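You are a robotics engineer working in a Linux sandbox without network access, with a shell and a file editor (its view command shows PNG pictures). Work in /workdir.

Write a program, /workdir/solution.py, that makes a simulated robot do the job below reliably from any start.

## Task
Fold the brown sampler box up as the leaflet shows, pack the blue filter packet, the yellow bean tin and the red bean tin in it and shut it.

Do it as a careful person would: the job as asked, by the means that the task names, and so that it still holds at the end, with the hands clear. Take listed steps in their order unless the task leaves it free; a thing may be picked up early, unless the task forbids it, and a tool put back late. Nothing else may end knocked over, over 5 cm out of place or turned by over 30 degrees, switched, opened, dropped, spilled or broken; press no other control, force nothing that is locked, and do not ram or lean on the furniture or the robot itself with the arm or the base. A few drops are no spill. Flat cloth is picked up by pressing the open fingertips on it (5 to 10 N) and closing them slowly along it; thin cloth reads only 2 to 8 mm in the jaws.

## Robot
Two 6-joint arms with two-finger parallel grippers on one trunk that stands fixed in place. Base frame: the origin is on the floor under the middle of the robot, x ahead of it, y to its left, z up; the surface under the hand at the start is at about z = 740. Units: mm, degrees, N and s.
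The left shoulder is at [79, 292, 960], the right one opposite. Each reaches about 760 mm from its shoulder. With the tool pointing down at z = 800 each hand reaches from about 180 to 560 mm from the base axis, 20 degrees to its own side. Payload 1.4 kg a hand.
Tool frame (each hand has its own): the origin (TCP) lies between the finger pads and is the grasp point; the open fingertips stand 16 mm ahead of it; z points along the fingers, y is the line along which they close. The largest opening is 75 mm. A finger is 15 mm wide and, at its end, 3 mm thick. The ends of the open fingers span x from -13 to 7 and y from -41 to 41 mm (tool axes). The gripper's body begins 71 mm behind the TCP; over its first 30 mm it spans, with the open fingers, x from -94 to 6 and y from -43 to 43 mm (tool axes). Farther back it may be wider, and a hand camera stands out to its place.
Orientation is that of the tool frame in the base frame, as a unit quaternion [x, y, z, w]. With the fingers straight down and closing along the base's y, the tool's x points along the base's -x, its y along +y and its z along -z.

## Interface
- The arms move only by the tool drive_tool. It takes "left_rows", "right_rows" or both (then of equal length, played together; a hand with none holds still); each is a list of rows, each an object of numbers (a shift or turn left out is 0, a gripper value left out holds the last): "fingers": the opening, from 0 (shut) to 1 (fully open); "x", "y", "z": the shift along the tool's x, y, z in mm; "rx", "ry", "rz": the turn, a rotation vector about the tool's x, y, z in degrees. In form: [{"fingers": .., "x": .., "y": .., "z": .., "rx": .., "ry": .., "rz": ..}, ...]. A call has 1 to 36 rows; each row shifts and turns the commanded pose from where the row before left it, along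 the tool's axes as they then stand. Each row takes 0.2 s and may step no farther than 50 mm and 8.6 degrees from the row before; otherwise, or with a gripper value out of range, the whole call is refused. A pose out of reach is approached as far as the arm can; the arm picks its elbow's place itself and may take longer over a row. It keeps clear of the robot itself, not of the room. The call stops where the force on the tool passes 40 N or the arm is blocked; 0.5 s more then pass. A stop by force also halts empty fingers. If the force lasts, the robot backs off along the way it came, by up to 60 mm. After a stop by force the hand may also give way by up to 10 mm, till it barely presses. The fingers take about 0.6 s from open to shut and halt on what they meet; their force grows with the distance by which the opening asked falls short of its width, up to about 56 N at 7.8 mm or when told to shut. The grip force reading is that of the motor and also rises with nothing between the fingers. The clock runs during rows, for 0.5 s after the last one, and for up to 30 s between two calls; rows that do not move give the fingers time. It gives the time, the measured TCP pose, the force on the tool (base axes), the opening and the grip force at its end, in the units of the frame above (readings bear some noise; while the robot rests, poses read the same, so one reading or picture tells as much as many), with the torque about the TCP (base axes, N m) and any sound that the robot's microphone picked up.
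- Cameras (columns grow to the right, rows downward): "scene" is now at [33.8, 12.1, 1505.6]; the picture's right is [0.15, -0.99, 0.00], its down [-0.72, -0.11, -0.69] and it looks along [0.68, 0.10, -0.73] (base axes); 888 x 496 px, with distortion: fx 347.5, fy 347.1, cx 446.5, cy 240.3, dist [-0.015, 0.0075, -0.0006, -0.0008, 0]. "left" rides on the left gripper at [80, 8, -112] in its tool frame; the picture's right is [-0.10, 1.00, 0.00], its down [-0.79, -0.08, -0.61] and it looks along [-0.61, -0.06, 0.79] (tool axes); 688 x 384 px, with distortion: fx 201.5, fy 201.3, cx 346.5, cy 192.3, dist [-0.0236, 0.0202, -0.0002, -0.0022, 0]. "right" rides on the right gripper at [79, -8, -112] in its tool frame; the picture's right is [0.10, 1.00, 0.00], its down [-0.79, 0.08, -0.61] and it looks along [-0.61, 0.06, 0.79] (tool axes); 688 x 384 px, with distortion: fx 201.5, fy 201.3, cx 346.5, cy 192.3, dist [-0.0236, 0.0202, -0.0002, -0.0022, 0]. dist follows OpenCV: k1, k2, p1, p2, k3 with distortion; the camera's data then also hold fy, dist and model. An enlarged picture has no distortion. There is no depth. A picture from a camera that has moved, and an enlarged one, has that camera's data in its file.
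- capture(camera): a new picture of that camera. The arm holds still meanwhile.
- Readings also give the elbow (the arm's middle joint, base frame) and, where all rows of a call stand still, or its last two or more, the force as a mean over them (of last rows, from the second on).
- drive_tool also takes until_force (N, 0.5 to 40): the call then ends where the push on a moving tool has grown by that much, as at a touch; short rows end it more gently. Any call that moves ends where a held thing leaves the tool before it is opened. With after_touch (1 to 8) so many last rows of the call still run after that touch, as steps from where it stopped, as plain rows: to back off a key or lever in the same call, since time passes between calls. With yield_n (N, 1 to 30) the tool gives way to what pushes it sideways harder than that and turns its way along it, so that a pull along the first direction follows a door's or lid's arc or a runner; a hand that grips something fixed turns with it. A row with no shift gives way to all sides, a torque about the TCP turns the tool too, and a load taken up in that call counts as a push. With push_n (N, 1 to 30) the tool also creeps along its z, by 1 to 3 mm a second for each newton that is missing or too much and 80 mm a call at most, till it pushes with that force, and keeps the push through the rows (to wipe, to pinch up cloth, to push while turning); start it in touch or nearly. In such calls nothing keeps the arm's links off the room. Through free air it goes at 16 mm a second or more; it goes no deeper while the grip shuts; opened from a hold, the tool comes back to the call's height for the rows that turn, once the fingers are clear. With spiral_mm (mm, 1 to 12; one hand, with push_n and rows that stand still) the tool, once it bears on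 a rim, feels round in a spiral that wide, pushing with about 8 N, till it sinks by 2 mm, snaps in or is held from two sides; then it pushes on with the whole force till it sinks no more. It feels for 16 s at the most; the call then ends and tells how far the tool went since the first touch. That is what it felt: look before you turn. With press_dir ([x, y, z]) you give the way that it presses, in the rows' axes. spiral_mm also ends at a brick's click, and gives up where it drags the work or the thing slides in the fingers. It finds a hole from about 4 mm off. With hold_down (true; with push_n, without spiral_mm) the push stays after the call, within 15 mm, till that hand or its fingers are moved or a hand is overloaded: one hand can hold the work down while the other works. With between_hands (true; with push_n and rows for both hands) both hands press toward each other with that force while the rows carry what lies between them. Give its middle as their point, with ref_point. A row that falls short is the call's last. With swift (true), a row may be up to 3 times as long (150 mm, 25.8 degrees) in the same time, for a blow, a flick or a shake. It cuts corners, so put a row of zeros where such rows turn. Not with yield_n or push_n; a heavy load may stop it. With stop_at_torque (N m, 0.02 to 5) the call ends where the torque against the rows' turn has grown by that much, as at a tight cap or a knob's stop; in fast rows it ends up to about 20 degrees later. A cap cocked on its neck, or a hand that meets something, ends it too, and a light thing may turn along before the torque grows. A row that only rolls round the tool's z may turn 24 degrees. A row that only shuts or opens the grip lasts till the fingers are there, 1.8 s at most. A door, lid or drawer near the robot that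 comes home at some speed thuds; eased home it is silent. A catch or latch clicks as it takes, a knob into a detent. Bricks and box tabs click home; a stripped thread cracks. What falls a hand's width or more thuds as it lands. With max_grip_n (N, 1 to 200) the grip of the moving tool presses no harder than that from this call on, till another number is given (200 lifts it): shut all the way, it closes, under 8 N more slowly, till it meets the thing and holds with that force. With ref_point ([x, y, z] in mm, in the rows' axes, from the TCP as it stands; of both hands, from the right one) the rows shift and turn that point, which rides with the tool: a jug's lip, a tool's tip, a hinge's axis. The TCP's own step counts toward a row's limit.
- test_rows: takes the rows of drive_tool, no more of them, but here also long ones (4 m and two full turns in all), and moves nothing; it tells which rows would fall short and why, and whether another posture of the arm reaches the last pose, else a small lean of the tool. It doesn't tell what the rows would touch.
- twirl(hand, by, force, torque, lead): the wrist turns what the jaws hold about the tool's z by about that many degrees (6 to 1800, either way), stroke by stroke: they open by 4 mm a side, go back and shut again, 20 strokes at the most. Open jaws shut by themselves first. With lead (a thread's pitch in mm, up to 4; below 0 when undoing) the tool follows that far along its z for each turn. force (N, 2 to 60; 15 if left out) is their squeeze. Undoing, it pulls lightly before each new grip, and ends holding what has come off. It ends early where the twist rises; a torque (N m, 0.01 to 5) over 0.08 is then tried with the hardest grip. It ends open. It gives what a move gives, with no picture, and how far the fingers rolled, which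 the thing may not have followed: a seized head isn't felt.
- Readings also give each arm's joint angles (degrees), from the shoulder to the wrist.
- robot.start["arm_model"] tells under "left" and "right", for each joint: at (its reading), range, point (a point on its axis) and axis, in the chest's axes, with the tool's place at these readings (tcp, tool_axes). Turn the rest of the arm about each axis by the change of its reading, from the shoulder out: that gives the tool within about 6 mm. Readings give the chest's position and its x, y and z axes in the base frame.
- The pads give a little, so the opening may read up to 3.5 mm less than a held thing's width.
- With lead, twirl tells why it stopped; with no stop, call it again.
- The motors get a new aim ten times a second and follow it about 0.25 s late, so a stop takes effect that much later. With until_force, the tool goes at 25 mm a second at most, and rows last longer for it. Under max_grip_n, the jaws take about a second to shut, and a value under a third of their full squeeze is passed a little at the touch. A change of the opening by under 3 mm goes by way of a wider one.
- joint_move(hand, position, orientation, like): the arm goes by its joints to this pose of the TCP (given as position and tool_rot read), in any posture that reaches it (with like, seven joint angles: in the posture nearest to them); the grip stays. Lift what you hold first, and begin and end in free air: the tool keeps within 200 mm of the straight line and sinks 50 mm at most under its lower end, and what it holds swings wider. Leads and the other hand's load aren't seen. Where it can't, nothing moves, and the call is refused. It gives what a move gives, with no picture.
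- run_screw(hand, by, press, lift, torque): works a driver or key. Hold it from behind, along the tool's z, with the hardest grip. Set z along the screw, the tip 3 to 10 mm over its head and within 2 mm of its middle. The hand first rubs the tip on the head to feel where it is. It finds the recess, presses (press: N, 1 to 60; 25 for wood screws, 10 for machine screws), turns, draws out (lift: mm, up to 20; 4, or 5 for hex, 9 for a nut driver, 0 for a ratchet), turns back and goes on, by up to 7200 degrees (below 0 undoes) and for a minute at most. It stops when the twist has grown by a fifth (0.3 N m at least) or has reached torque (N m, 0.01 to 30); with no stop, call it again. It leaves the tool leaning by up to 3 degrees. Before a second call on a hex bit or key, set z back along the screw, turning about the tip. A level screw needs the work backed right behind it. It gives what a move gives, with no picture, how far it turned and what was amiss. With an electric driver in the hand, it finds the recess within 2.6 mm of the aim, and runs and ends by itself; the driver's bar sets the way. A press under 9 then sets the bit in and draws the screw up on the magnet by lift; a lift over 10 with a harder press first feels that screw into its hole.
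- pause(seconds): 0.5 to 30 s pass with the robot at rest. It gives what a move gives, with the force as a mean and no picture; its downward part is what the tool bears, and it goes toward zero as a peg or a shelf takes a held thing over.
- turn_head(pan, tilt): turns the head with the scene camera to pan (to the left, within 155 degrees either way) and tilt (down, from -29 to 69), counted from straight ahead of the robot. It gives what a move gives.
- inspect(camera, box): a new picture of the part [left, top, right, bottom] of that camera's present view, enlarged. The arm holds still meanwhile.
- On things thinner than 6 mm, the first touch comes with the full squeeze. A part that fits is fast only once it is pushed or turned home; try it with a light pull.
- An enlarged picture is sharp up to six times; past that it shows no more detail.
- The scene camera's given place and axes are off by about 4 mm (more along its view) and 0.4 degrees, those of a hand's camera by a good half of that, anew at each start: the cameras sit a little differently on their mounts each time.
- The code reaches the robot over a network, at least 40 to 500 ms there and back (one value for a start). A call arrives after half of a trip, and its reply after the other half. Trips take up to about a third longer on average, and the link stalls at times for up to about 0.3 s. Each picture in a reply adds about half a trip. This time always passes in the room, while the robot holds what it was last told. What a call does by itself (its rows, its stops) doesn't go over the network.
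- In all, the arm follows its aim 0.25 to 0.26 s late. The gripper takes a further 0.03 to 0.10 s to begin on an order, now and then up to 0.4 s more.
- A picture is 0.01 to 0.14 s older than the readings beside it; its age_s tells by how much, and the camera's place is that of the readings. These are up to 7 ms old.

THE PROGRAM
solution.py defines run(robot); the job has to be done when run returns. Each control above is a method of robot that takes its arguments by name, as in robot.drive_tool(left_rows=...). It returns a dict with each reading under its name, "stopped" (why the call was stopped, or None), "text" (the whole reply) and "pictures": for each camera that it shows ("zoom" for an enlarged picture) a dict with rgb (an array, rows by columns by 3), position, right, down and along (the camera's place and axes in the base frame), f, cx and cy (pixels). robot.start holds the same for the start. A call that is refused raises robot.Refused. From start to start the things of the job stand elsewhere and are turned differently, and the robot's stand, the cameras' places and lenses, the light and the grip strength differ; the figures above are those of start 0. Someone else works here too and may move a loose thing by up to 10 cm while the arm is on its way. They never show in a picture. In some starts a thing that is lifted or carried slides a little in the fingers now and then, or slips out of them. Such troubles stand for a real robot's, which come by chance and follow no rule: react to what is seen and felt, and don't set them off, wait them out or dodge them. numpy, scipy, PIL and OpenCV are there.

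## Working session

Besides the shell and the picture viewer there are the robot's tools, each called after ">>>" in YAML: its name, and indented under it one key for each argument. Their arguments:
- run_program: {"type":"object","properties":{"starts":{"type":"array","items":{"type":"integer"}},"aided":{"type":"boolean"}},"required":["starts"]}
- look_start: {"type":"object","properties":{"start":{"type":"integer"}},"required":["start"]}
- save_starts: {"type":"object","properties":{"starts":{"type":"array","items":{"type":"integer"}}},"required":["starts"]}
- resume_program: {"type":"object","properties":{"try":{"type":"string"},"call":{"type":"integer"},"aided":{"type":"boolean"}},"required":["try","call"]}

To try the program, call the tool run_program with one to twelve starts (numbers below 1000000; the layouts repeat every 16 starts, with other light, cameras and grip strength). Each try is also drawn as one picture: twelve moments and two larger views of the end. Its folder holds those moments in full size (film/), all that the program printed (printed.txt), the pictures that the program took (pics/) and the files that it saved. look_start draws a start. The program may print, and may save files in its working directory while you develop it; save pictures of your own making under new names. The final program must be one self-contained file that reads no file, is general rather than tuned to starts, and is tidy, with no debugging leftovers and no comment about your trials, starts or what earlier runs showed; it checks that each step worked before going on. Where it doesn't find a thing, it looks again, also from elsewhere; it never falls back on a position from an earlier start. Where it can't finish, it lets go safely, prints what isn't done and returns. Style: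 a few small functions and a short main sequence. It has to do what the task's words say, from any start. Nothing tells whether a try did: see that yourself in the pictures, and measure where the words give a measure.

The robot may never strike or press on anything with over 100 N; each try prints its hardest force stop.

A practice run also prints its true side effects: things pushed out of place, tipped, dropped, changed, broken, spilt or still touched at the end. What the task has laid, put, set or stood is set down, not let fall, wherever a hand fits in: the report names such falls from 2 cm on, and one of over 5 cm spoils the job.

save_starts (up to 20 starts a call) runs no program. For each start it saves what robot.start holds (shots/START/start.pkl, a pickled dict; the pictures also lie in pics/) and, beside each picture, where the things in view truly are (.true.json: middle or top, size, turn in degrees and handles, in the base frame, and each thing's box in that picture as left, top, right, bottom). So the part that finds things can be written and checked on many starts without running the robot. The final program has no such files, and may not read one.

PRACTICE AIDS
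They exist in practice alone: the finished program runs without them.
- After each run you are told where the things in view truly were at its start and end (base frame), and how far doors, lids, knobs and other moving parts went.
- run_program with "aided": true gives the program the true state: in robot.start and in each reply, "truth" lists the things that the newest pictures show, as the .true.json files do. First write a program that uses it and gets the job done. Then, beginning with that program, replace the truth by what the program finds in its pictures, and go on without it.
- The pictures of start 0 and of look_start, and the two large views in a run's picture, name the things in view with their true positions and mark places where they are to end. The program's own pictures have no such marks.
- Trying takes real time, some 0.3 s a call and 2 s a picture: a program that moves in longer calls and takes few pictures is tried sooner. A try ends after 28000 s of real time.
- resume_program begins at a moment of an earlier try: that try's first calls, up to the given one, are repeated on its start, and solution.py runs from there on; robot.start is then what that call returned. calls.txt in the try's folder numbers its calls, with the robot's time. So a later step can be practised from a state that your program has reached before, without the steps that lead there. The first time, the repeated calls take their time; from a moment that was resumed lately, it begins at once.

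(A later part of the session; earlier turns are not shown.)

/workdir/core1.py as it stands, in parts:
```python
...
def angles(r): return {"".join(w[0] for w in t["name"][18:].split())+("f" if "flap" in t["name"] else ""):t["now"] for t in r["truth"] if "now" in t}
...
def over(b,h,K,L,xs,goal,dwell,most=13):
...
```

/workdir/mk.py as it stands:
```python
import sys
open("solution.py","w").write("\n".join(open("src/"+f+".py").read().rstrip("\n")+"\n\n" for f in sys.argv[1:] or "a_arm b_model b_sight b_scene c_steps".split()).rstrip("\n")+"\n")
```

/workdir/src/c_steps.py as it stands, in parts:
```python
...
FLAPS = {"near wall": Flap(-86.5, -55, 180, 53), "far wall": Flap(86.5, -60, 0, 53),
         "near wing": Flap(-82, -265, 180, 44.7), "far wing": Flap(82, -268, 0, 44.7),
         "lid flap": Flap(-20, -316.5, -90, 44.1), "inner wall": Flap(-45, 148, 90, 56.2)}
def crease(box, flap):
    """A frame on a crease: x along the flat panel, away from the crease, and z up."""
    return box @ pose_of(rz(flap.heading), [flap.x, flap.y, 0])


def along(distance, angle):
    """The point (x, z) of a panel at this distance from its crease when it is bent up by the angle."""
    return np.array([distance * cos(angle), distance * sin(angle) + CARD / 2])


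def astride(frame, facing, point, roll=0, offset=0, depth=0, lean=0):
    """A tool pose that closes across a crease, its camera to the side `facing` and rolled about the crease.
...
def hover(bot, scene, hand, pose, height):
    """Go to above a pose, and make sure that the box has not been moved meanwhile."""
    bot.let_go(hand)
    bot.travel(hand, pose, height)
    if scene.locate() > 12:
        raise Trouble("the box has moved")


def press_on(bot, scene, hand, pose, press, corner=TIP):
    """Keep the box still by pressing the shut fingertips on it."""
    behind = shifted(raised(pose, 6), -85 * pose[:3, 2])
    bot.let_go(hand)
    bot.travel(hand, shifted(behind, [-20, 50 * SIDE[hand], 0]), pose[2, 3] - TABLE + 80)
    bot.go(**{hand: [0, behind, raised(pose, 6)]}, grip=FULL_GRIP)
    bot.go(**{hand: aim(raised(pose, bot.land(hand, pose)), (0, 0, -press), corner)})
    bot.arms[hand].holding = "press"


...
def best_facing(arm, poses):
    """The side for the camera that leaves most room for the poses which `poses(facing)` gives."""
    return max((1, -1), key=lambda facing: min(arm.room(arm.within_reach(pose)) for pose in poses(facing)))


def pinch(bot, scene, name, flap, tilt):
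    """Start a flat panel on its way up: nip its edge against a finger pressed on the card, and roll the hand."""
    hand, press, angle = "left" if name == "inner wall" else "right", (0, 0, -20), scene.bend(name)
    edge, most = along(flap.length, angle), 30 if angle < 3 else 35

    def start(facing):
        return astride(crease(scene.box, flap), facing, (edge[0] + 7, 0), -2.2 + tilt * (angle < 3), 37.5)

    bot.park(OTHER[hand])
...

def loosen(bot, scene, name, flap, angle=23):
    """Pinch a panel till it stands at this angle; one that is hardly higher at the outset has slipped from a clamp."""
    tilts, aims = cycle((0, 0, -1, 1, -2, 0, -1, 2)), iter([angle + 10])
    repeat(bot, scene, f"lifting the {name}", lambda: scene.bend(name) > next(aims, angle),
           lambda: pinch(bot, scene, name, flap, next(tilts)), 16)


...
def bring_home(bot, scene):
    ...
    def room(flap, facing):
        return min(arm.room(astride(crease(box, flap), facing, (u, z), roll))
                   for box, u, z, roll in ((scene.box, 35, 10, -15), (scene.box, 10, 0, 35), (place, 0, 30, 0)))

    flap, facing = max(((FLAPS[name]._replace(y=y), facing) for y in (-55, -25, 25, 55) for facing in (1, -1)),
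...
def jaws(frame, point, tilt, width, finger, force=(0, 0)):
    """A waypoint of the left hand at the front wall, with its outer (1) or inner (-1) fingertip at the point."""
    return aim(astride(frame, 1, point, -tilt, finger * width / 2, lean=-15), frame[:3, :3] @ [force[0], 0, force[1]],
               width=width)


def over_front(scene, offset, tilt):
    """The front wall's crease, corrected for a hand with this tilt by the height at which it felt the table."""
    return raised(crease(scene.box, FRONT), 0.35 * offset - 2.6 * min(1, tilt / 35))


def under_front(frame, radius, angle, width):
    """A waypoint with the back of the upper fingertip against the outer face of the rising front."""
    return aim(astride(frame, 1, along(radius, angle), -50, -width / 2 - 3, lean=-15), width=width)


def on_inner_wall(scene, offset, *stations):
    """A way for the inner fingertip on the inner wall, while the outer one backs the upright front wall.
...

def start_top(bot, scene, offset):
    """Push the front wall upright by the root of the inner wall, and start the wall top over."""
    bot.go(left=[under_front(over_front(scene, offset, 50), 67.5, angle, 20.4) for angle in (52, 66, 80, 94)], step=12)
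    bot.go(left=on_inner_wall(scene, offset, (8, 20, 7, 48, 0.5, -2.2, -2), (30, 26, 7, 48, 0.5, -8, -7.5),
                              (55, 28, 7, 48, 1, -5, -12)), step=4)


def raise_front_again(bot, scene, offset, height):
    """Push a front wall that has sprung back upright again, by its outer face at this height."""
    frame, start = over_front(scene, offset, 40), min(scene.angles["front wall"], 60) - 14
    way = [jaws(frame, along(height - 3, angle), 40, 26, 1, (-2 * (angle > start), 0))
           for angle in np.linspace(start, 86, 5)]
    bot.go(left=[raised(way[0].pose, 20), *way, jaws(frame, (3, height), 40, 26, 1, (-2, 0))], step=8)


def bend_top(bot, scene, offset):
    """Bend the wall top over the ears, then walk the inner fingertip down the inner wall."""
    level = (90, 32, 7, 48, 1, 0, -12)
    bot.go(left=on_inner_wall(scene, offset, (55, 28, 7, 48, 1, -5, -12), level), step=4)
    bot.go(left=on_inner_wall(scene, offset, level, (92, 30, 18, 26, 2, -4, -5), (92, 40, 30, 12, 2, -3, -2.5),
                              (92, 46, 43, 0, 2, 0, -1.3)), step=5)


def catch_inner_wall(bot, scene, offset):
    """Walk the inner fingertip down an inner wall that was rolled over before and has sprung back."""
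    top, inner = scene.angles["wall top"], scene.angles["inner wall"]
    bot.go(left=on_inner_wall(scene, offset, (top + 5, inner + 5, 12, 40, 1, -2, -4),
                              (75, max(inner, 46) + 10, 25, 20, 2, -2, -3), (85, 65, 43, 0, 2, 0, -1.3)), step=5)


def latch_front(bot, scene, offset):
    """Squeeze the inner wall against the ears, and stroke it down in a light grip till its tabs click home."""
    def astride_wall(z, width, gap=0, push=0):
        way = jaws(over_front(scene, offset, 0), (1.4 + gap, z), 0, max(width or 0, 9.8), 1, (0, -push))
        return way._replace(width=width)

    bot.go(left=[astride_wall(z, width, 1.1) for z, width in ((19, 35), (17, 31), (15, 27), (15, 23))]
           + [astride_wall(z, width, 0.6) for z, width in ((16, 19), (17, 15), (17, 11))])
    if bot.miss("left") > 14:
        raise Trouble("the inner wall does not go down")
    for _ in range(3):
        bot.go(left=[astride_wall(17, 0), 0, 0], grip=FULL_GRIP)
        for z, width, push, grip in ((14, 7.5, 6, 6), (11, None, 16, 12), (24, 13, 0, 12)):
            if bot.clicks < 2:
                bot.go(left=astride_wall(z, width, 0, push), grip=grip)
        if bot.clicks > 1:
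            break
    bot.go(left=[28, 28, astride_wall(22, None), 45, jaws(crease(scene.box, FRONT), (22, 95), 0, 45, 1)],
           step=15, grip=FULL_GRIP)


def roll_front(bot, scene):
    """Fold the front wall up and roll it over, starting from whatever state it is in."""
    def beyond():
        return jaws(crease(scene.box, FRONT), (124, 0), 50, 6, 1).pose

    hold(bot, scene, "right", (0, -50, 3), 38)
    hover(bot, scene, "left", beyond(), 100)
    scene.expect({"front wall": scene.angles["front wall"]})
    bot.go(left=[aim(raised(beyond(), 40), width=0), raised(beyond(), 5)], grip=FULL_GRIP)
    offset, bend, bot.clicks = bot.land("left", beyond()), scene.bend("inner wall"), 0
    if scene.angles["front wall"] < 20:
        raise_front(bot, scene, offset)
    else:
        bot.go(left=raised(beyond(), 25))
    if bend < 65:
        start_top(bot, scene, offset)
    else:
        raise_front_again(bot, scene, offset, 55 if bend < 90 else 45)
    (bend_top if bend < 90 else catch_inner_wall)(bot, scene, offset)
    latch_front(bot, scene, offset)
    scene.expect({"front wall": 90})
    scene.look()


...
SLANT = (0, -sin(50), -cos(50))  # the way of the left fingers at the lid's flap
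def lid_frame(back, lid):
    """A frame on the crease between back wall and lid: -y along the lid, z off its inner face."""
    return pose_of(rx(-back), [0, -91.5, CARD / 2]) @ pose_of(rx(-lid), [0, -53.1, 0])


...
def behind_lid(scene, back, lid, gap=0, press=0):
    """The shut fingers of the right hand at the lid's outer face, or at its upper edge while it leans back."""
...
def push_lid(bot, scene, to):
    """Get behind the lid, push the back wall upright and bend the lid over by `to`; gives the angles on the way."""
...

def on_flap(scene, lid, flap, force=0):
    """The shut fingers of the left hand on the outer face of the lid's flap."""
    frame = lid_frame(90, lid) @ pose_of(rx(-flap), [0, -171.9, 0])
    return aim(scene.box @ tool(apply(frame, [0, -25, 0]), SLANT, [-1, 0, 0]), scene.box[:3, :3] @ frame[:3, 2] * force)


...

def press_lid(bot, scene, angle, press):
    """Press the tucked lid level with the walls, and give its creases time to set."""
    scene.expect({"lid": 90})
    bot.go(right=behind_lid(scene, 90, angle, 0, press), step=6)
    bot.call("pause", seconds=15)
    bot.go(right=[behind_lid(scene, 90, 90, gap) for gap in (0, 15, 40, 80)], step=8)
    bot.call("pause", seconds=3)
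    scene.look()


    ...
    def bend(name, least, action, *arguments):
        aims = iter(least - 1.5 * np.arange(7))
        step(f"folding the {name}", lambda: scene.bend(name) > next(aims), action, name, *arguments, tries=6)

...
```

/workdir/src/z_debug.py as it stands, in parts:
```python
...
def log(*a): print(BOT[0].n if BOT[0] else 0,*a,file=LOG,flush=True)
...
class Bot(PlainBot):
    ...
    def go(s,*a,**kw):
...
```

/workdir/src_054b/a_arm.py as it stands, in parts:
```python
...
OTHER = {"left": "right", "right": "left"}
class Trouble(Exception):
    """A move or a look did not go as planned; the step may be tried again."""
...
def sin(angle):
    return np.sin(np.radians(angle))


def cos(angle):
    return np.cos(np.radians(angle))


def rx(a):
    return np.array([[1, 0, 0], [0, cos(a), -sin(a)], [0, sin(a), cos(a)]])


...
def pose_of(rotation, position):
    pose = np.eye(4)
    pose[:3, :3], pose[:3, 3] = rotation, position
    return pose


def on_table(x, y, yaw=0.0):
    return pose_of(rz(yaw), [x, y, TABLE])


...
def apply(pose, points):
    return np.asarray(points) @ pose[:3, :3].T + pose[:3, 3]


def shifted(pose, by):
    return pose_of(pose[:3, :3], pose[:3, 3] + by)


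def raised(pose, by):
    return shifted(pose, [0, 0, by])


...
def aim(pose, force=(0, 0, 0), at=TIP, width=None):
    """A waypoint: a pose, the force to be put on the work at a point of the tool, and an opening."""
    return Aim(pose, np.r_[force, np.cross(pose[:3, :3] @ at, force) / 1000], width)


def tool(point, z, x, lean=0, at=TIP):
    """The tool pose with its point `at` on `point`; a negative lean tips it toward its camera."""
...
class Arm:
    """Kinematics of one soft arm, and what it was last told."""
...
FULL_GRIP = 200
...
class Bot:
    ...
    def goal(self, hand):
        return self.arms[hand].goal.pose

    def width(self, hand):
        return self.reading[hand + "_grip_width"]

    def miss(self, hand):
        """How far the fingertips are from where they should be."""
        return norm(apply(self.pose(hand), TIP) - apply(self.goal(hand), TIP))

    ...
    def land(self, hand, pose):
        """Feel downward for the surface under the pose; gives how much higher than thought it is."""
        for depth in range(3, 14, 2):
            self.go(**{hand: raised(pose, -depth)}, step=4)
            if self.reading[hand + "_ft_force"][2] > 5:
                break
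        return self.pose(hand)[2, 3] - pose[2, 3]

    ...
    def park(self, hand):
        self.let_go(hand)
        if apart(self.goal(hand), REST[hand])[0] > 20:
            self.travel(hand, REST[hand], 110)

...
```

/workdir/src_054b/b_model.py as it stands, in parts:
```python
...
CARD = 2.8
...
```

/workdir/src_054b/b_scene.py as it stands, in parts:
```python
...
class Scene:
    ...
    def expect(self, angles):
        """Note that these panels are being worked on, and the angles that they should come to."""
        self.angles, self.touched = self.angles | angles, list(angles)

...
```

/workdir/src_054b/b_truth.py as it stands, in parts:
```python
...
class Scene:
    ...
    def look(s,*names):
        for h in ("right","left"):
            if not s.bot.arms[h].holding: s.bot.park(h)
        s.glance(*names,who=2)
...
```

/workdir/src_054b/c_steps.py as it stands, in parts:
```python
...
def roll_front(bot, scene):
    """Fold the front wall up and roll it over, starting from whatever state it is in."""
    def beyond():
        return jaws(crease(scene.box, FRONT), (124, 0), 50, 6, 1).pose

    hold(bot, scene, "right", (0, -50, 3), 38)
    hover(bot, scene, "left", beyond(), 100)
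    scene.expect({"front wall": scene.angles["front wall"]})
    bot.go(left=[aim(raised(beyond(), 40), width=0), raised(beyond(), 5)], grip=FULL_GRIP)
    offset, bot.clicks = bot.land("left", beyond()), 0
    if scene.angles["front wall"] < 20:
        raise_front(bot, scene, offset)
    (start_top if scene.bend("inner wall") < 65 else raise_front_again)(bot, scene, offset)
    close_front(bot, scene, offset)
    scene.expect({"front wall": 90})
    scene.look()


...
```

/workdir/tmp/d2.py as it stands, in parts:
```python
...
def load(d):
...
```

```bash
cd /workdir; cat > tmp/reach11.py <<'EOF'
import pickle,sys,numpy as np
src="".join(open("src/%s.py"%n).read() for n in "a_arm b_model b_sight b_scene c_steps".split())
exec(src)
st=pickle.load(open("shots/0/start.pkl","rb"))
arm=Arm("right",st);arm.error[:6]=[0,-.4,0,-2.7,-.7,-.8]
for name,(x,y,yaw) in {"11":(511,17,168),"11+15":(526,17,168),"0":(498,-94,160),"1":(494,-131,155),"8":(452,-92,142),"9":(370,-31,152),"4":(453,-129,189)}.items():
    box=on_table(x,y,yaw-180)
    for fy in (-55,-72):
      for facing in (1,-1):
        fl=FLAPS["near wall"]._replace(y=fy)
        print(name,fy,facing,[int(min(arm.room(astride(crease(box,fl),facing,(u,0),roll,-27*(roll>0),lean=lean)) for u,roll in((25,0),(-5,35)))) for lean in(-30,-20,-10,0,10,20,30)])
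EOF
ls shots | head -3; python3 tmp/reach11.py
```

```text
0
1
10
11 -55 1 [26, 8, -99, -99, -99, -99, -99]
11 -55 -1 [-99, -99, -99, -21, -19, -17, -16]
11 -72 1 [27, 11, -99, -99, -99, -99, -99]
11 -72 -1 [-99, -99, -99, -20, -17, -15, -14]
11+15 -55 1 [21, 0, -99, -99, -99, -99, -99]
11+15 -55 -1 [-99, -99, -99, -20, -18, -16, -15]
11+15 -72 1 [22, 5, -99, -99, -99, -99, -99]
11+15 -72 -1 [-99, -99, -99, -19, -16, -14, -13]
0 -55 1 [35, 23, 12, 0, -18, -99, -99]
0 -55 -1 [-32, -27, -23, -19, -16, -13, -11]
0 -72 1 [35, 24, 13, 2, -10, -99, -99]
0 -72 -1 [-31, -26, -21, -17, -13, -10, -8]
1 -55 1 [40, 28, 17, 6, -6, -99, -99]
1 -55 -1 [-34, -29, -25, -21, -17, -14, -12]
1 -72 1 [39, 28, 18, 8, -2, -15, -99]
1 -72 -1 [-32, -28, -23, -19, -15, -11, -9]
8 -55 1 [19, 22, 26, 23, 8, -10, -99]
8 -55 -1 [-54, -52, -51, -50, -48, -47, -47]
8 -72 1 [15, 18, 22, 26, 11, -3, -99]
8 -72 -1 [-53, -52, -50, -49, -47, -46, -46]
9 -55 1 [-2, 0, 3, 6, 10, 3, -14]
9 -55 -1 [-58, -57, -56, -55, -54, -54, -53]
9 -72 1 [-4, -2, 0, 4, 8, 6, -7]
9 -72 -1 [-57, -56, -56, -55, -54, -53, -53]
4 -55 1 [6, 6, 5, 4, 2, 0, -1]
4 -55 -1 [-2, 0, 3, 5, 7, 9, 9]
4 -72 1 [5, 5, 5, 4, 3, 2, 0]
4 -72 -1 [0, 1, 4, 5, 7, 7, 8]
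```

```bash
cd /workdir; python3 - <<'EOF'
p='src/c_steps.py';s=open(p).read()
def rep(a,b):
    global s
    assert s.count(a)==1,(a,s.count(a));s=s.replace(a,b)
# --- pinch with a lean where the roll is out of reach
i=s.index("def pinch(");j=s.index("def loosen(")
s=s[:i]+'''def stance(arm, frame):
    """The side for the camera and the least lean with which the arm can pinch at a crease, and the room it has."""
    def poses(facing, lean=0):
        return [astride(frame, facing, (u, 0), roll, lean=lean) for u, roll in ((25, 0), (10, 35))]

    facing = best_facing(arm, poses)
    rooms = {lean: min(map(arm.room, poses(facing, lean))) for lean in (0, -8, -16, -24)}
    lean = next((lean for lean in rooms if rooms[lean] > 0), 0)
    return facing, lean, rooms[lean]


def pinch(bot, scene, name, flap, tilt):
    """Start a flat panel on its way up: nip its edge against a finger pressed on the card, and roll the hand."""
    def at(point, roll, offset):
        return astride(crease(scene.box, flap), facing, point, roll, offset, lean=lean)

    hand, press, angle = "left" if name == "inner wall" else "right", (0, 0, -20), scene.bend(name)
    edge, most = along(flap.length, angle), 30 if angle < 3 else 35
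    facing, lean, _ = stance(bot.arms[hand], crease(scene.box, flap))
    start = partial(at, (edge[0] + 7, 0), -2.2 + tilt * (angle < 3), 37.5)
    bot.park(OTHER[hand])
    hover(bot, scene, hand, start(), 70)
    scene.expect({name: scene.angles[name] + 8})
    bot.go(**{hand: [aim(raised(start(), edge[1] + 25), width=75), raised(start(), 7)]}, grip=FULL_GRIP)
    bot.go(**{hand: aim(raised(start(), bot.land(hand, start())), press)})
    bot.go(**{hand: flap.length - 8}, grip=12)
    finger = np.array([0, -facing * (bot.width(hand) / 2 + 2), 16])
    pivot = apply(inv(crease(scene.box, flap)) @ bot.pose(hand), finger)[[0, 2]]
    inside, rise, way = edge[0] - bot.width(hand) - 2, max(0, edge[1] - 2.5), []
    for roll in np.linspace(0, most, int(np.ceil(most / 8)) + 1)[1:]:
        pad = np.array([inside - rise * sin(roll), CARD / 2 + rise * cos(roll)])
        ahead = pad @ [cos(roll), sin(roll)]
        gap = np.sqrt(max(0, ahead ** 2 - pad @ pad + flap.length ** 2)) - ahead
        way.append(aim(at(pivot, roll, -gap / 2 - 1), press, finger))
    bot.go(**{hand: way}, grip=12, turn=8.4)
    away = [aim(at(pivot, most, -gap / 2), (0, 0, -6), finger, bot.width(hand) + 5),
            aim(at(pivot + [-4, 8], most, -39), width=75), at(pivot + [-4, 14], 15, -39), at(pivot + [0, 70], 0, -25)]
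    bot.go(**{hand: away}, grip=FULL_GRIP)
    scene.look()
    if "far" in name:  # it looks much the same from 20 to 45 degrees
        scene.angles[name] = min(scene.angles[name], 20 if angle < 3 else max(29, angle))


'''+s[j:]
rep('''        return min(arm.room(astride(crease(box, flap), facing, (u, z), roll))
                   for box, u, z, roll in ((scene.box, 35, 10, -15), (scene.box, 10, 0, 35), (place, 0, 30, 0)))
''','''        _, lean, pinching = stance(arm, crease(scene.box, flap))
        return min(pinching + lean / 2, arm.room(astride(crease(scene.box, flap), facing, (35, 10), -15)),
                   arm.room(astride(crease(place, flap), facing, (0, 30))))
''')
# --- front wall
i=s.index("def start_top(");j=s.index("def latch_front(")
s=s[:i]+'''def start_top(bot, scene, offset):
    """Push the front wall upright by the root of the inner wall, and start the wall top over."""
    bot.go(left=[under_front(over_front(scene, offset, 50), 69, angle, 20.4) for angle in (52, 66, 80, 94)], step=12)
    bot.go(left=on_inner_wall(scene, offset, (8, 20, 8, 48, 0.5, -2.2, -2), (30, 26, 8, 48, 0.5, -8, -7.5),
                              (55, 28, 8, 48, 1, -5, -12)), step=4)


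def bend_top(bot, scene, offset):
    """Bend the wall top over the ears, then walk the inner fingertip down the inner wall."""
    level = (90, 32, 8, 48, 1, 0, -12)
    bot.go(left=on_inner_wall(scene, offset, (55, 28, 8, 48, 1, -5, -12), level), step=4)
    if bot.miss("left") > 4.5:  # the fingertip sticks on the crease
        return catch_inner_wall(bot, scene, offset, 60, 20)
    bot.go(left=on_inner_wall(scene, offset, level, (92, 30, 18, 26, 2, -4, -5), (92, 40, 30, 12, 2, -3, -2.5),
                              (92, 46, 43, 0, 2, 0, -1.3)), step=5)


def raise_front_again(bot, scene, offset):
    """Push a front wall that has sprung back upright again, by its outer face."""
    frame, start = over_front(scene, offset, 40), min(scene.angles["front wall"], 60) - 14
    way = [jaws(frame, along(52, angle), 40, 26, 1, (-2 * (angle > start), 0)) for angle in np.linspace(start, 86, 5)]
    bot.go(left=[raised(way[0].pose, 20), *way, jaws(frame, (3, 55), 40, 26, 1, (-2, 0))], step=8)
    if bot.miss("left") > 10:
        raise Trouble("the front wall does not rise")


def catch_inner_wall(bot, scene, offset, top, inner):
    """Set the inner fingertip on the inner wall afresh, and walk it down; the two creases stand at these angles."""
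    first = (top, inner, 11, 44, 1.5, -1, 0)
    bot.go(left=on_inner_wall(scene, offset, first, first, (78, max(inner + 10, 45), 25, 20, 2, -3, -3),
                              (85, max(inner + 5, 55), 43, 0, 2, 0, -1.3)), step=5)


'''+s[j:]
rep('''        bot.go(left=[astride_wall(17, 0), 0, 0], grip=FULL_GRIP)
''','''        bot.go(left=[astride_wall(17, 0), 0, 0], grip=FULL_GRIP)
        if bot.width("left") < 5:
            raise Trouble("the front wall is not in the fingers")
''')
rep('''    offset, bend, bot.clicks = bot.land("left", beyond()), scene.bend("inner wall"), 0
''','''    offset, bot.clicks = bot.land("left", beyond()), 0
''')
rep('''    if bend < 65:
        start_top(bot, scene, offset)
    else:
        raise_front_again(bot, scene, offset, 55 if bend < 90 else 45)
    (bend_top if bend < 90 else catch_inner_wall)(bot, scene, offset)
''','''    (start_top if scene.bend("inner wall") < 60 else raise_front_again)(bot, scene, offset)
    if scene.bend("inner wall") < 90:
        bend_top(bot, scene, offset)
    else:
        catch_inner_wall(bot, scene, offset, 50, min(scene.bend("inner wall") - 50, 70))
''')
# --- lid
rep('''    """Keep the box still by pressing the shut fingertips on it."""''','''    """Keep the box still by pressing the shut fingertips on it; gives how much higher than thought they met it."""''')
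rep('''    bot.go(**{hand: aim(raised(pose, bot.land(hand, pose)), (0, 0, -press), corner)})
    bot.arms[hand].holding = "press"
''','''    offset = bot.land(hand, pose)
    bot.go(**{hand: aim(raised(pose, offset), (0, 0, -press), corner)})
    bot.arms[hand].holding = "press"
    return offset
''')
i=s.index("def on_flap(");j=s.index("def press_lid(")
s=s[:i]+'''def on_flap(scene, offset, lid, flap):
    """The shut fingers of the left hand on the outer face of the lid's flap."""
    frame = lid_frame(90, lid) @ pose_of(rx(-flap), [0, -171.9, 0])
    pose = raised(scene.box @ tool(apply(frame, [0, -27, 0]), SLANT, [-1, 0, 0]), offset)
    return aim(pose, scene.box[:3, :3] @ frame[:3, 2] * 2)


def tuck_lid(bot, scene):
    """Bend the lid over with one hand while the other leads its flap inside the front wall."""
    bot.park("right")
    offset, flap = press_on(bot, scene, "left", scene.box @ tool([0, 82, 57], SLANT, [-1, 0, 0]), 8), scene.bend("lid flap")
    push_lid(bot, scene, 64)
    bot.arms["left"].holding = None
    bot.go(left=[bot.goal("left"), shifted(bot.goal("left"), [0, 35, 20]),
                 shifted(on_flap(scene, offset, 62, flap).pose, [0, 25, 0])])
    for stations in (((62, flap), (63, flap + 8), (65, 98), (67, 106), (70, 113)), ((72, 115), (74, 115), (76, 115), (79, 115))):
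        bot.go(right=[behind_lid(scene, 90, lid + 3, 0, 2) for lid, _ in stations],
               left=[on_flap(scene, offset, *angles) for angles in stations])
    if bot.miss("right") > 13:
        raise Trouble("the flap does not go in")
    bot.go(left=shifted(bot.goal("left"), -90 * bot.goal("left")[:3, 2]), step=15)
    bot.go(right=behind_lid(scene, 90, 87, 0, 3), step=6)
    if bot.miss("right") > 13:
        raise Trouble("the lid does not go in")
    press_lid(bot, scene, 93, 5)


'''+s[j:]
open(p,'w').write(s)
p='src/z_debug.py';s=open(p).read()
s+='''
plain_stance=stance
def stance(arm,frame):
    r=plain_stance(arm,frame)
    if sys._getframe(1).f_code.co_name=="pinch": log("  STANCE",r[0],r[1],"%.0f"%r[2])
    return r
'''
open(p,'w').write(s)
EOF
grep -n "def mock\|tipped" mock.py | head -5; python3 mk.py a_arm b_model b_sight b_scene c_steps z_debug; for s in 11 0 4 10; do timeout 140 python3 mock.py $s 2>&1 | tail -6 | cut -c1-160; grep STANCE log.txt | awk '{print $3,$4,$5}' | uniq | tr '\n' '|'; echo; done
```

```text
71:        if o[0]<150 or o[1]<3 or o[3]>4 or o[4]<165: print("  ",k,"wrists %.0f joint %.0f (J%d) tipped %.0f minx %.0f"%tuple(o))
START 11
  drew blue filter packet [741. 184. 130.]
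Not done: locking the front wall
  t 560 calls 292
   ('folding the far wall', 'clamp') wrists 736 joint 2 (J4) tipped 3 minx 456

START 0
Not done: locking the front wall
  t 566 calls 300
   ('folding the far front ear', 'turn_ear') wrists 189 joint 17 (J4) tipped 5 minx 332

START 4
Not done: locking the front wall
  t 541 calls 290
   ('folding the far wall', 'clamp') wrists 736 joint 2 (J4) tipped 3 minx 456

START 10
Not done: locking the front wall
  t 569 calls 300
grep: log.txt: No such file or directory
grep: log.txt: No such file or directory
grep: log.txt: No such file or directory
grep: log.txt: No such file or directory
```

```bash
cd /workdir; cat mock.py | cut -c1-220
```

```text
import sys,pickle,os,json,glob,numpy as np
os.makedirs("tmp/mock",exist_ok=True);src=open("solution.py").read();os.chdir("tmp/mock")
S=type(sys)("s");exec(compile(src,"solution.py","exec"),S.__dict__);S.MOCK=True
globals().update({k:v for k,v in S.__dict__.items() if not k.startswith("__")})
def stack(): 
    f=sys._getframe();o=[]
    while f: o.append(f);f=f.f_back
    return o
class Robot:
    class Refused(Exception): pass
    def __init__(s,n):
        s.start=pickle.load(open(f"../../shots/{n}/start.pkl","rb"));s.T={h:read_pose(s.start,h) for h in SIDE};s.t=0;s.w={h:75 for h in SIDE};s.worst={}
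        s.start["truth"]=[t for f in glob.glob(f"../../shots/{n}/pics/*.true.json") for t in (lambda d:d if isinstance(d,list) else d["things"])(json.load(open(f)))]
    def reply(s,dt):
        s.t+=dt;r=dict(t=s.t,stopped=None,text="",truth=[],pictures={k:s.start["pictures"].get(k,s.start["pictures"]["scene"]) for k in("left","right","scene","zoom")})
        names=[f.f_code.co_name for f in stack()]
        for h,T in s.T.items():
            w=s.w[h]
            if w<3: w=53 if "pick" in names or "put" in names else 8.5 if "hold_front" in names else 2.5
            r.update({h+"_position":T[:3,3],h+"_tool_rot":Rotation.from_matrix(T[:3,:3]).as_quat(),h+"_ft_force":np.array([0,0,5.1*("land" in names)]),h+"_torque":np.zeros(3),h+"_grip_width":w,h+"_grip_force":0})
        return r
    def note(s,hands):
        fr=[f for f in stack() if f.f_code.co_name=="bend" or f.f_code.co_name=="step"]
        who=next(f.f_code.co_name for f in stack()[3:] if f.f_code.co_name not in("call","go","land","lift","travel","hover"))
        key=((fr[0].f_locals.get("what") if fr else ""),who);b=S.BOT[0]
        d=norm(apply(s.T["left"],WRIST)-apply(s.T["right"],WRIST));o=s.worst.setdefault(key,[999,99,0,0,999])
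        o[0]=min(o[0],d)
        for h in hands:
            q=b.arms[h].joints(s.T[h]);m=np.minimum(q-LOW,HIGH-q)
            if m.min()<o[1]: o[1]=m.min();o[2]=m.argmin()+1
            o[4]=min(o[4],apply(s.T[h],WRIST)[0]-30,apply(s.T[h],CAMERA)[0]-13 if apply(s.T[h],CAMERA)[2]<930 else 999)
        o[3]=max(o[3],TIPPED[0]);TIPPED[0]=0
    def drive_tool(s,max_grip_n=None,**kw):
        for i in range(len(list(kw.values())[0])):
            for k,rows in kw.items():
                r=rows[i];h=k[:-5];v=np.array([r[c] for c in("x","y","z","rx","ry","rz")]);assert norm(v[:3])<=50 and norm(v[3:])<=8.6 and len(rows)<=36
                s.T[h]=s.T[h]@twist(v);s.w[h]=r.get("fingers",s.w[h]/75)*75
            s.note([k[:-5] for k in kw])
        return s.reply(.2*len(rows)+.8)
    def joint_move(s,hand,position,orientation,like): s.T[hand]=pose_of(Rotation.from_quat(orientation).as_matrix(),position);s.note([hand]);return s.reply(2)
    def pause(s,seconds): return s.reply(seconds)
    def capture(s,**k): return s.reply(.3)
    inspect=turn_head=capture
TIPPED=[0];wr=S.Arm.within_reach
def within(s,p): o=wr(s,p);TIPPED[0]=max(TIPPED[0],apart(o,p)[1]*(apply(p,TIP)[2]<800 or "lid" in str([f.f_code.co_name for f in stack()[:8]]))*(sys._getframe(1).f_code.co_name=="command"));return o
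S.Arm.within_reach=within
LAY={0:(305,450,720),1:(305,340,740),2:(205,340,575),3:(200,393,572),4:(295,445,610),5:(245,390,630),6:(215,350,570),8:(305,445,700),9:(214,510,541),10:(190,295,515),11:(295,505,620),12:(295,345,645),13:(245,342,595),14:
def read_box(s,*a):
    f=[f.f_code.co_name for f in stack()];a=s.angles;n=s.touched[-1] if s.touched else None
    if "pinch" in f: a[n]+=5
    elif "fold_wall" in f: a.update({k:-42 for k in s.touched[1:]})
    elif "roll_front" in f:
        s.k=getattr(s,"k",0)+1;a.update(zip(("front wall","wall top","inner wall"),[(90,7,13),(51,50,50),(90,81,98)][s.k-1]))
    elif "lift_lid" in f: a["back wall"]=16
    elif "raise_back" in f: a["back wall"]=40
    elif "press_lid" in f: a["back wall"]=a["lid"]=90
    s.touched=[];return True
def find_blank(s,sight):
    T={t["name"]:t for t in s.bot.robot.start["truth"]};t=T["brown sampler box"];s.box=on_table(*t["centre"][:2],(t["yaw"])%360-180)
    s.goods={n:np.r_[T[n]["centre"][:2],T[n]["yaw"]] for n in GOODS};return True
def find_good(s,sight,name,*a):
    f=[f for f in stack() if f.f_code.co_name=="draw_nearer"]
    if f and f[0].f_locals["name"]==name:
        L=f[0].f_locals;g=s.goods[name];print("  drew",name,g);g[:2]-=20*np.array([cos(L["yaw"]),sin(L["yaw"])]);g[2]=L["yaw"]+35*np.sign(L["end"])
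    return True
P=S.PlainScene;P.read_box=read_box;P.find_blank=find_blank;P.find_good=find_good;P.locate=lambda s:0;P.wide_view=lambda s:None;S.Sight=lambda *a:None;S.calibrate=lambda *a:.5
P.free_table=lambda s,x:(lambda n,l,f:(n,f,l))(*LAY[int(n)%16]);P.find_box=lambda s,x:True
for n in sys.argv[1:]:
    r=Robot(n);print("START",n);S.run(r);print("  t %.0f calls %d"%(r.t,S.BOT[0].n))
    for k,o in r.worst.items():
        if o[0]<150 or o[1]<3 or o[3]>4 or o[4]<165: print("  ",k,"wrists %.0f joint %.0f (J%d) tipped %.0f minx %.0f"%tuple(o))
```

```bash
cd /workdir; sed -i 's/8.5 if "hold_front" in names else/8.5 if "hold_front" in names or "latch_front" in names else/' mock.py; cat >> src/z_debug.py <<'EOF'
plain_on_flap=on_flap;plain_tuck=tuck_lid;TUCKS=[0]
def tuck_lid(bot,scene): TUCKS[0]+=1;plain_tuck(bot,scene)
def on_flap(scene,offset,*a):
    bad=TUCKS[0]==1 and int(scene.bot.robot.start["left_position"][1])%3==0
    if bad and a[0]==62: log("HOOK high finger")
    return plain_on_flap(scene,offset+15*bad,*a)
EOF
python3 mk.py a_arm b_model b_sight b_scene c_steps z_debug; for s in 11 0 4 10 9 15; do timeout 90 python3 mock.py $s 2>&1 | tail -6 | cut -c1-160; grep STANCE tmp/mock/log.txt | awk '{print $3,$4,$5}' | uniq | tr '\n' '|'; echo; done
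```

```text
START 11
  drew blue filter packet [741. 184. 130.]
  t 957 calls 503
   ('folding the far wall', 'clamp') wrists 736 joint 2 (J4) tipped 3 minx 456
   ('folding the far wing', 'clamp') wrists 731 joint 2 (J4) tipped 0 minx 468
1 -24 12|-1 0 32|1 0 1|-1 0 20|-1 0 36|-1 0 42|
START 0
  t 965 calls 511
   ('folding the far front ear', 'turn_ear') wrists 189 joint 17 (J4) tipped 5 minx 332
   ('folding the far wing', 'clamp') wrists 734 joint 3 (J4) tipped 1 minx 478
1 -24 23|-1 0 30|1 -8 11|-1 0 18|-1 0 33|-1 0 41|
START 4
  t 954 calls 500
   ('folding the far wall', 'clamp') wrists 736 joint 2 (J4) tipped 3 minx 456
   ('folding the far wing', 'clamp') wrists 731 joint 2 (J4) tipped 0 minx 468
-1 0 9|-1 0 32|1 0 1|-1 0 20|-1 0 36|-1 0 42|
START 10
  t 968 calls 511
   ('folding the near back ear', 'turn_ear') wrists 165 joint 19 (J6) tipped 0 minx 162
-1 0 24|1 0 7|1 0 11|1 0 8|-1 0 38|-1 0 22|
START 9
  t 960 calls 511
   ('folding the far wing', 'clamp') wrists 723 joint 3 (J4) tipped 0 minx 434
1 0 13|-1 0 38|1 0 7|1 0 17|-1 0 43|-1 0 30|
START 15
  t 964 calls 511
   ('folding the far front ear', 'turn_ear') wrists 189 joint 17 (J4) tipped 6 minx 335
   ('folding the far wing', 'clamp') wrists 735 joint 2 (J4) tipped 2 minx 481
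-1 0 18|-1 0 29|1 -8 11|-1 0 18|-1 0 33|-1 0 40|
```

```bash
cd /workdir; sed -i 's|return min(pinching + lean / 2, |return min(min(pinching, 12) + lean / 2, |' src/c_steps.py; python3 mk.py a_arm b_model b_sight b_scene c_steps z_debug; for s in 11 0 1 8; do timeout 90 python3 mock.py $s 2>&1 | tail -6 | cut -c1-160 | grep -v "far w\|far front"; grep STANCE tmp/mock/log.txt | awk '{print $3,$4,$5}' | uniq | tr '\n' '|'; echo; done; for s in 52 54 57 59; do echo "== $s"; grep "STEP sett\|GOOD\|TROUBLE\|pick:1[0-9]\|pick:2" runs/055_start$s/log.txt | awk '/TROUBLE/{print prev2; print prev; print} {prev2=prev; prev=$0}' | grep -v "force on\|STEP lock" | cut -c1-150 | head -9; done
```

```text
START 11
  drew blue filter packet [741. 184. 130.]
  t 957 calls 503
1 -24 12|-1 0 32|1 0 1|-1 0 20|-1 0 36|-1 0 42|
START 0
  t 965 calls 511
1 -16 12|-1 0 30|1 -8 11|-1 0 18|-1 0 33|-1 0 41|
START 1
  t 964 calls 511
1 0 9|-1 0 30|1 -8 11|-1 0 18|-1 0 33|-1 0 41|
START 8
  t 963 calls 511
1 0 28|-1 0 30|1 -8 11|-1 0 18|-1 0 33|-1 0 41|
== 52
73   GOOD blu True 90 [608. 277.  -1.] err [2.6 1.3] -1 z 749
75   GOOD blu True 90 [676. 270.   0.] err [-25.4   1.3] 2 z 749
75 TROUBLE the blue filter packet is out of reach
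111    .pick:19 l tip [190.4 227.8  31.1] e [-3.2  0.8 -3.9] 0.7 F [-7  3 -1] w 53.5 g 16.5
115   GOOD red True 90 [541.7 276.7   0. ] err [ 0.3 -1.9] -0 z 750
== 54
94    .pick:18 l tip [169.8 137.1  13.3] e [-0.2 -2.   1.3] 0.7 F [-3  1  0] w 0.0 g 4.3
95    .pick:19 l tip [169.5 138.   39.5] e [-0.6 -1.  -2.5] 0.3 F [-2  1 -1] w 0.0 g 3.8
95 TROUBLE the blue filter packet is not in the fingers
114    .pick:19 l tip [152.7 132.9  36.2] e [-0.7 -0.1 -3.8] 0.3 F [ 2  0 -2] w 51.1 g 19.3
118   GOOD blu True 90 [514. 272.  28.] err [-4.7 11.4] 2 z 749
== 57
77    .pick:18 l tip [-217.3  101.6    5.9] e [-0.3  0.4 -0.1] 0.2 F [ 0 -1  1] w 54.0 g 16.0
78    .pick:19 l tip [-217.8  101.7   34.5] e [-0.7  0.5 -1.5] 0.2 F [ 1  1 -1] w 54.0 g 17.2
80 TROUBLE the red bean tin is not in the fingers
106    .pick:19 l tip [ 29.7 285.1  32.3] e [-1.8  0.5 -2.7] 0.4 F [ 1  1 -3] w 53.1 g 17.1
110   GOOD yel True 90 [499.5 274.3   0. ] err [ 4.2 -3.6] -0 z 750
== 59
61   GOOD red True 90 [692.3 286.9   0. ] err [-1.3  1. ] -0 z 750
63   GOOD red True 90 [766.9 293.8   0. ] err [-5.7 -0.1] -0 z 750
63 TROUBLE the red bean tin is out of reach
86    .pick:18 l tip [181.1 243.9  10.9] e [ 0.2  0.  -1.1] 1.2 F [ 2  0 -1] w 0.3 g 0.1
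87    .pick:19 l tip [181.6 245.8  40.9] e [ 0.7  1.9 -1.1] 1.5 F [ 6  1 -2] w 0.3 g 0.0
87 TROUBLE the red bean tin is not in the fingers
117    .pick:18 l tip [180.5 128.4  13.6] e [0.5 2.3 1.6] 1.2 F [-9  2  2] w 0.0 g 36.0
118    .pick:19 l tip [180.5 126.5  41.8] e [ 0.6  0.4 -0.2] 1.4 F [ 7 -1 -2] w 0.0 g 35.7
118 TROUBLE the blue filter packet is not in the fingers
```

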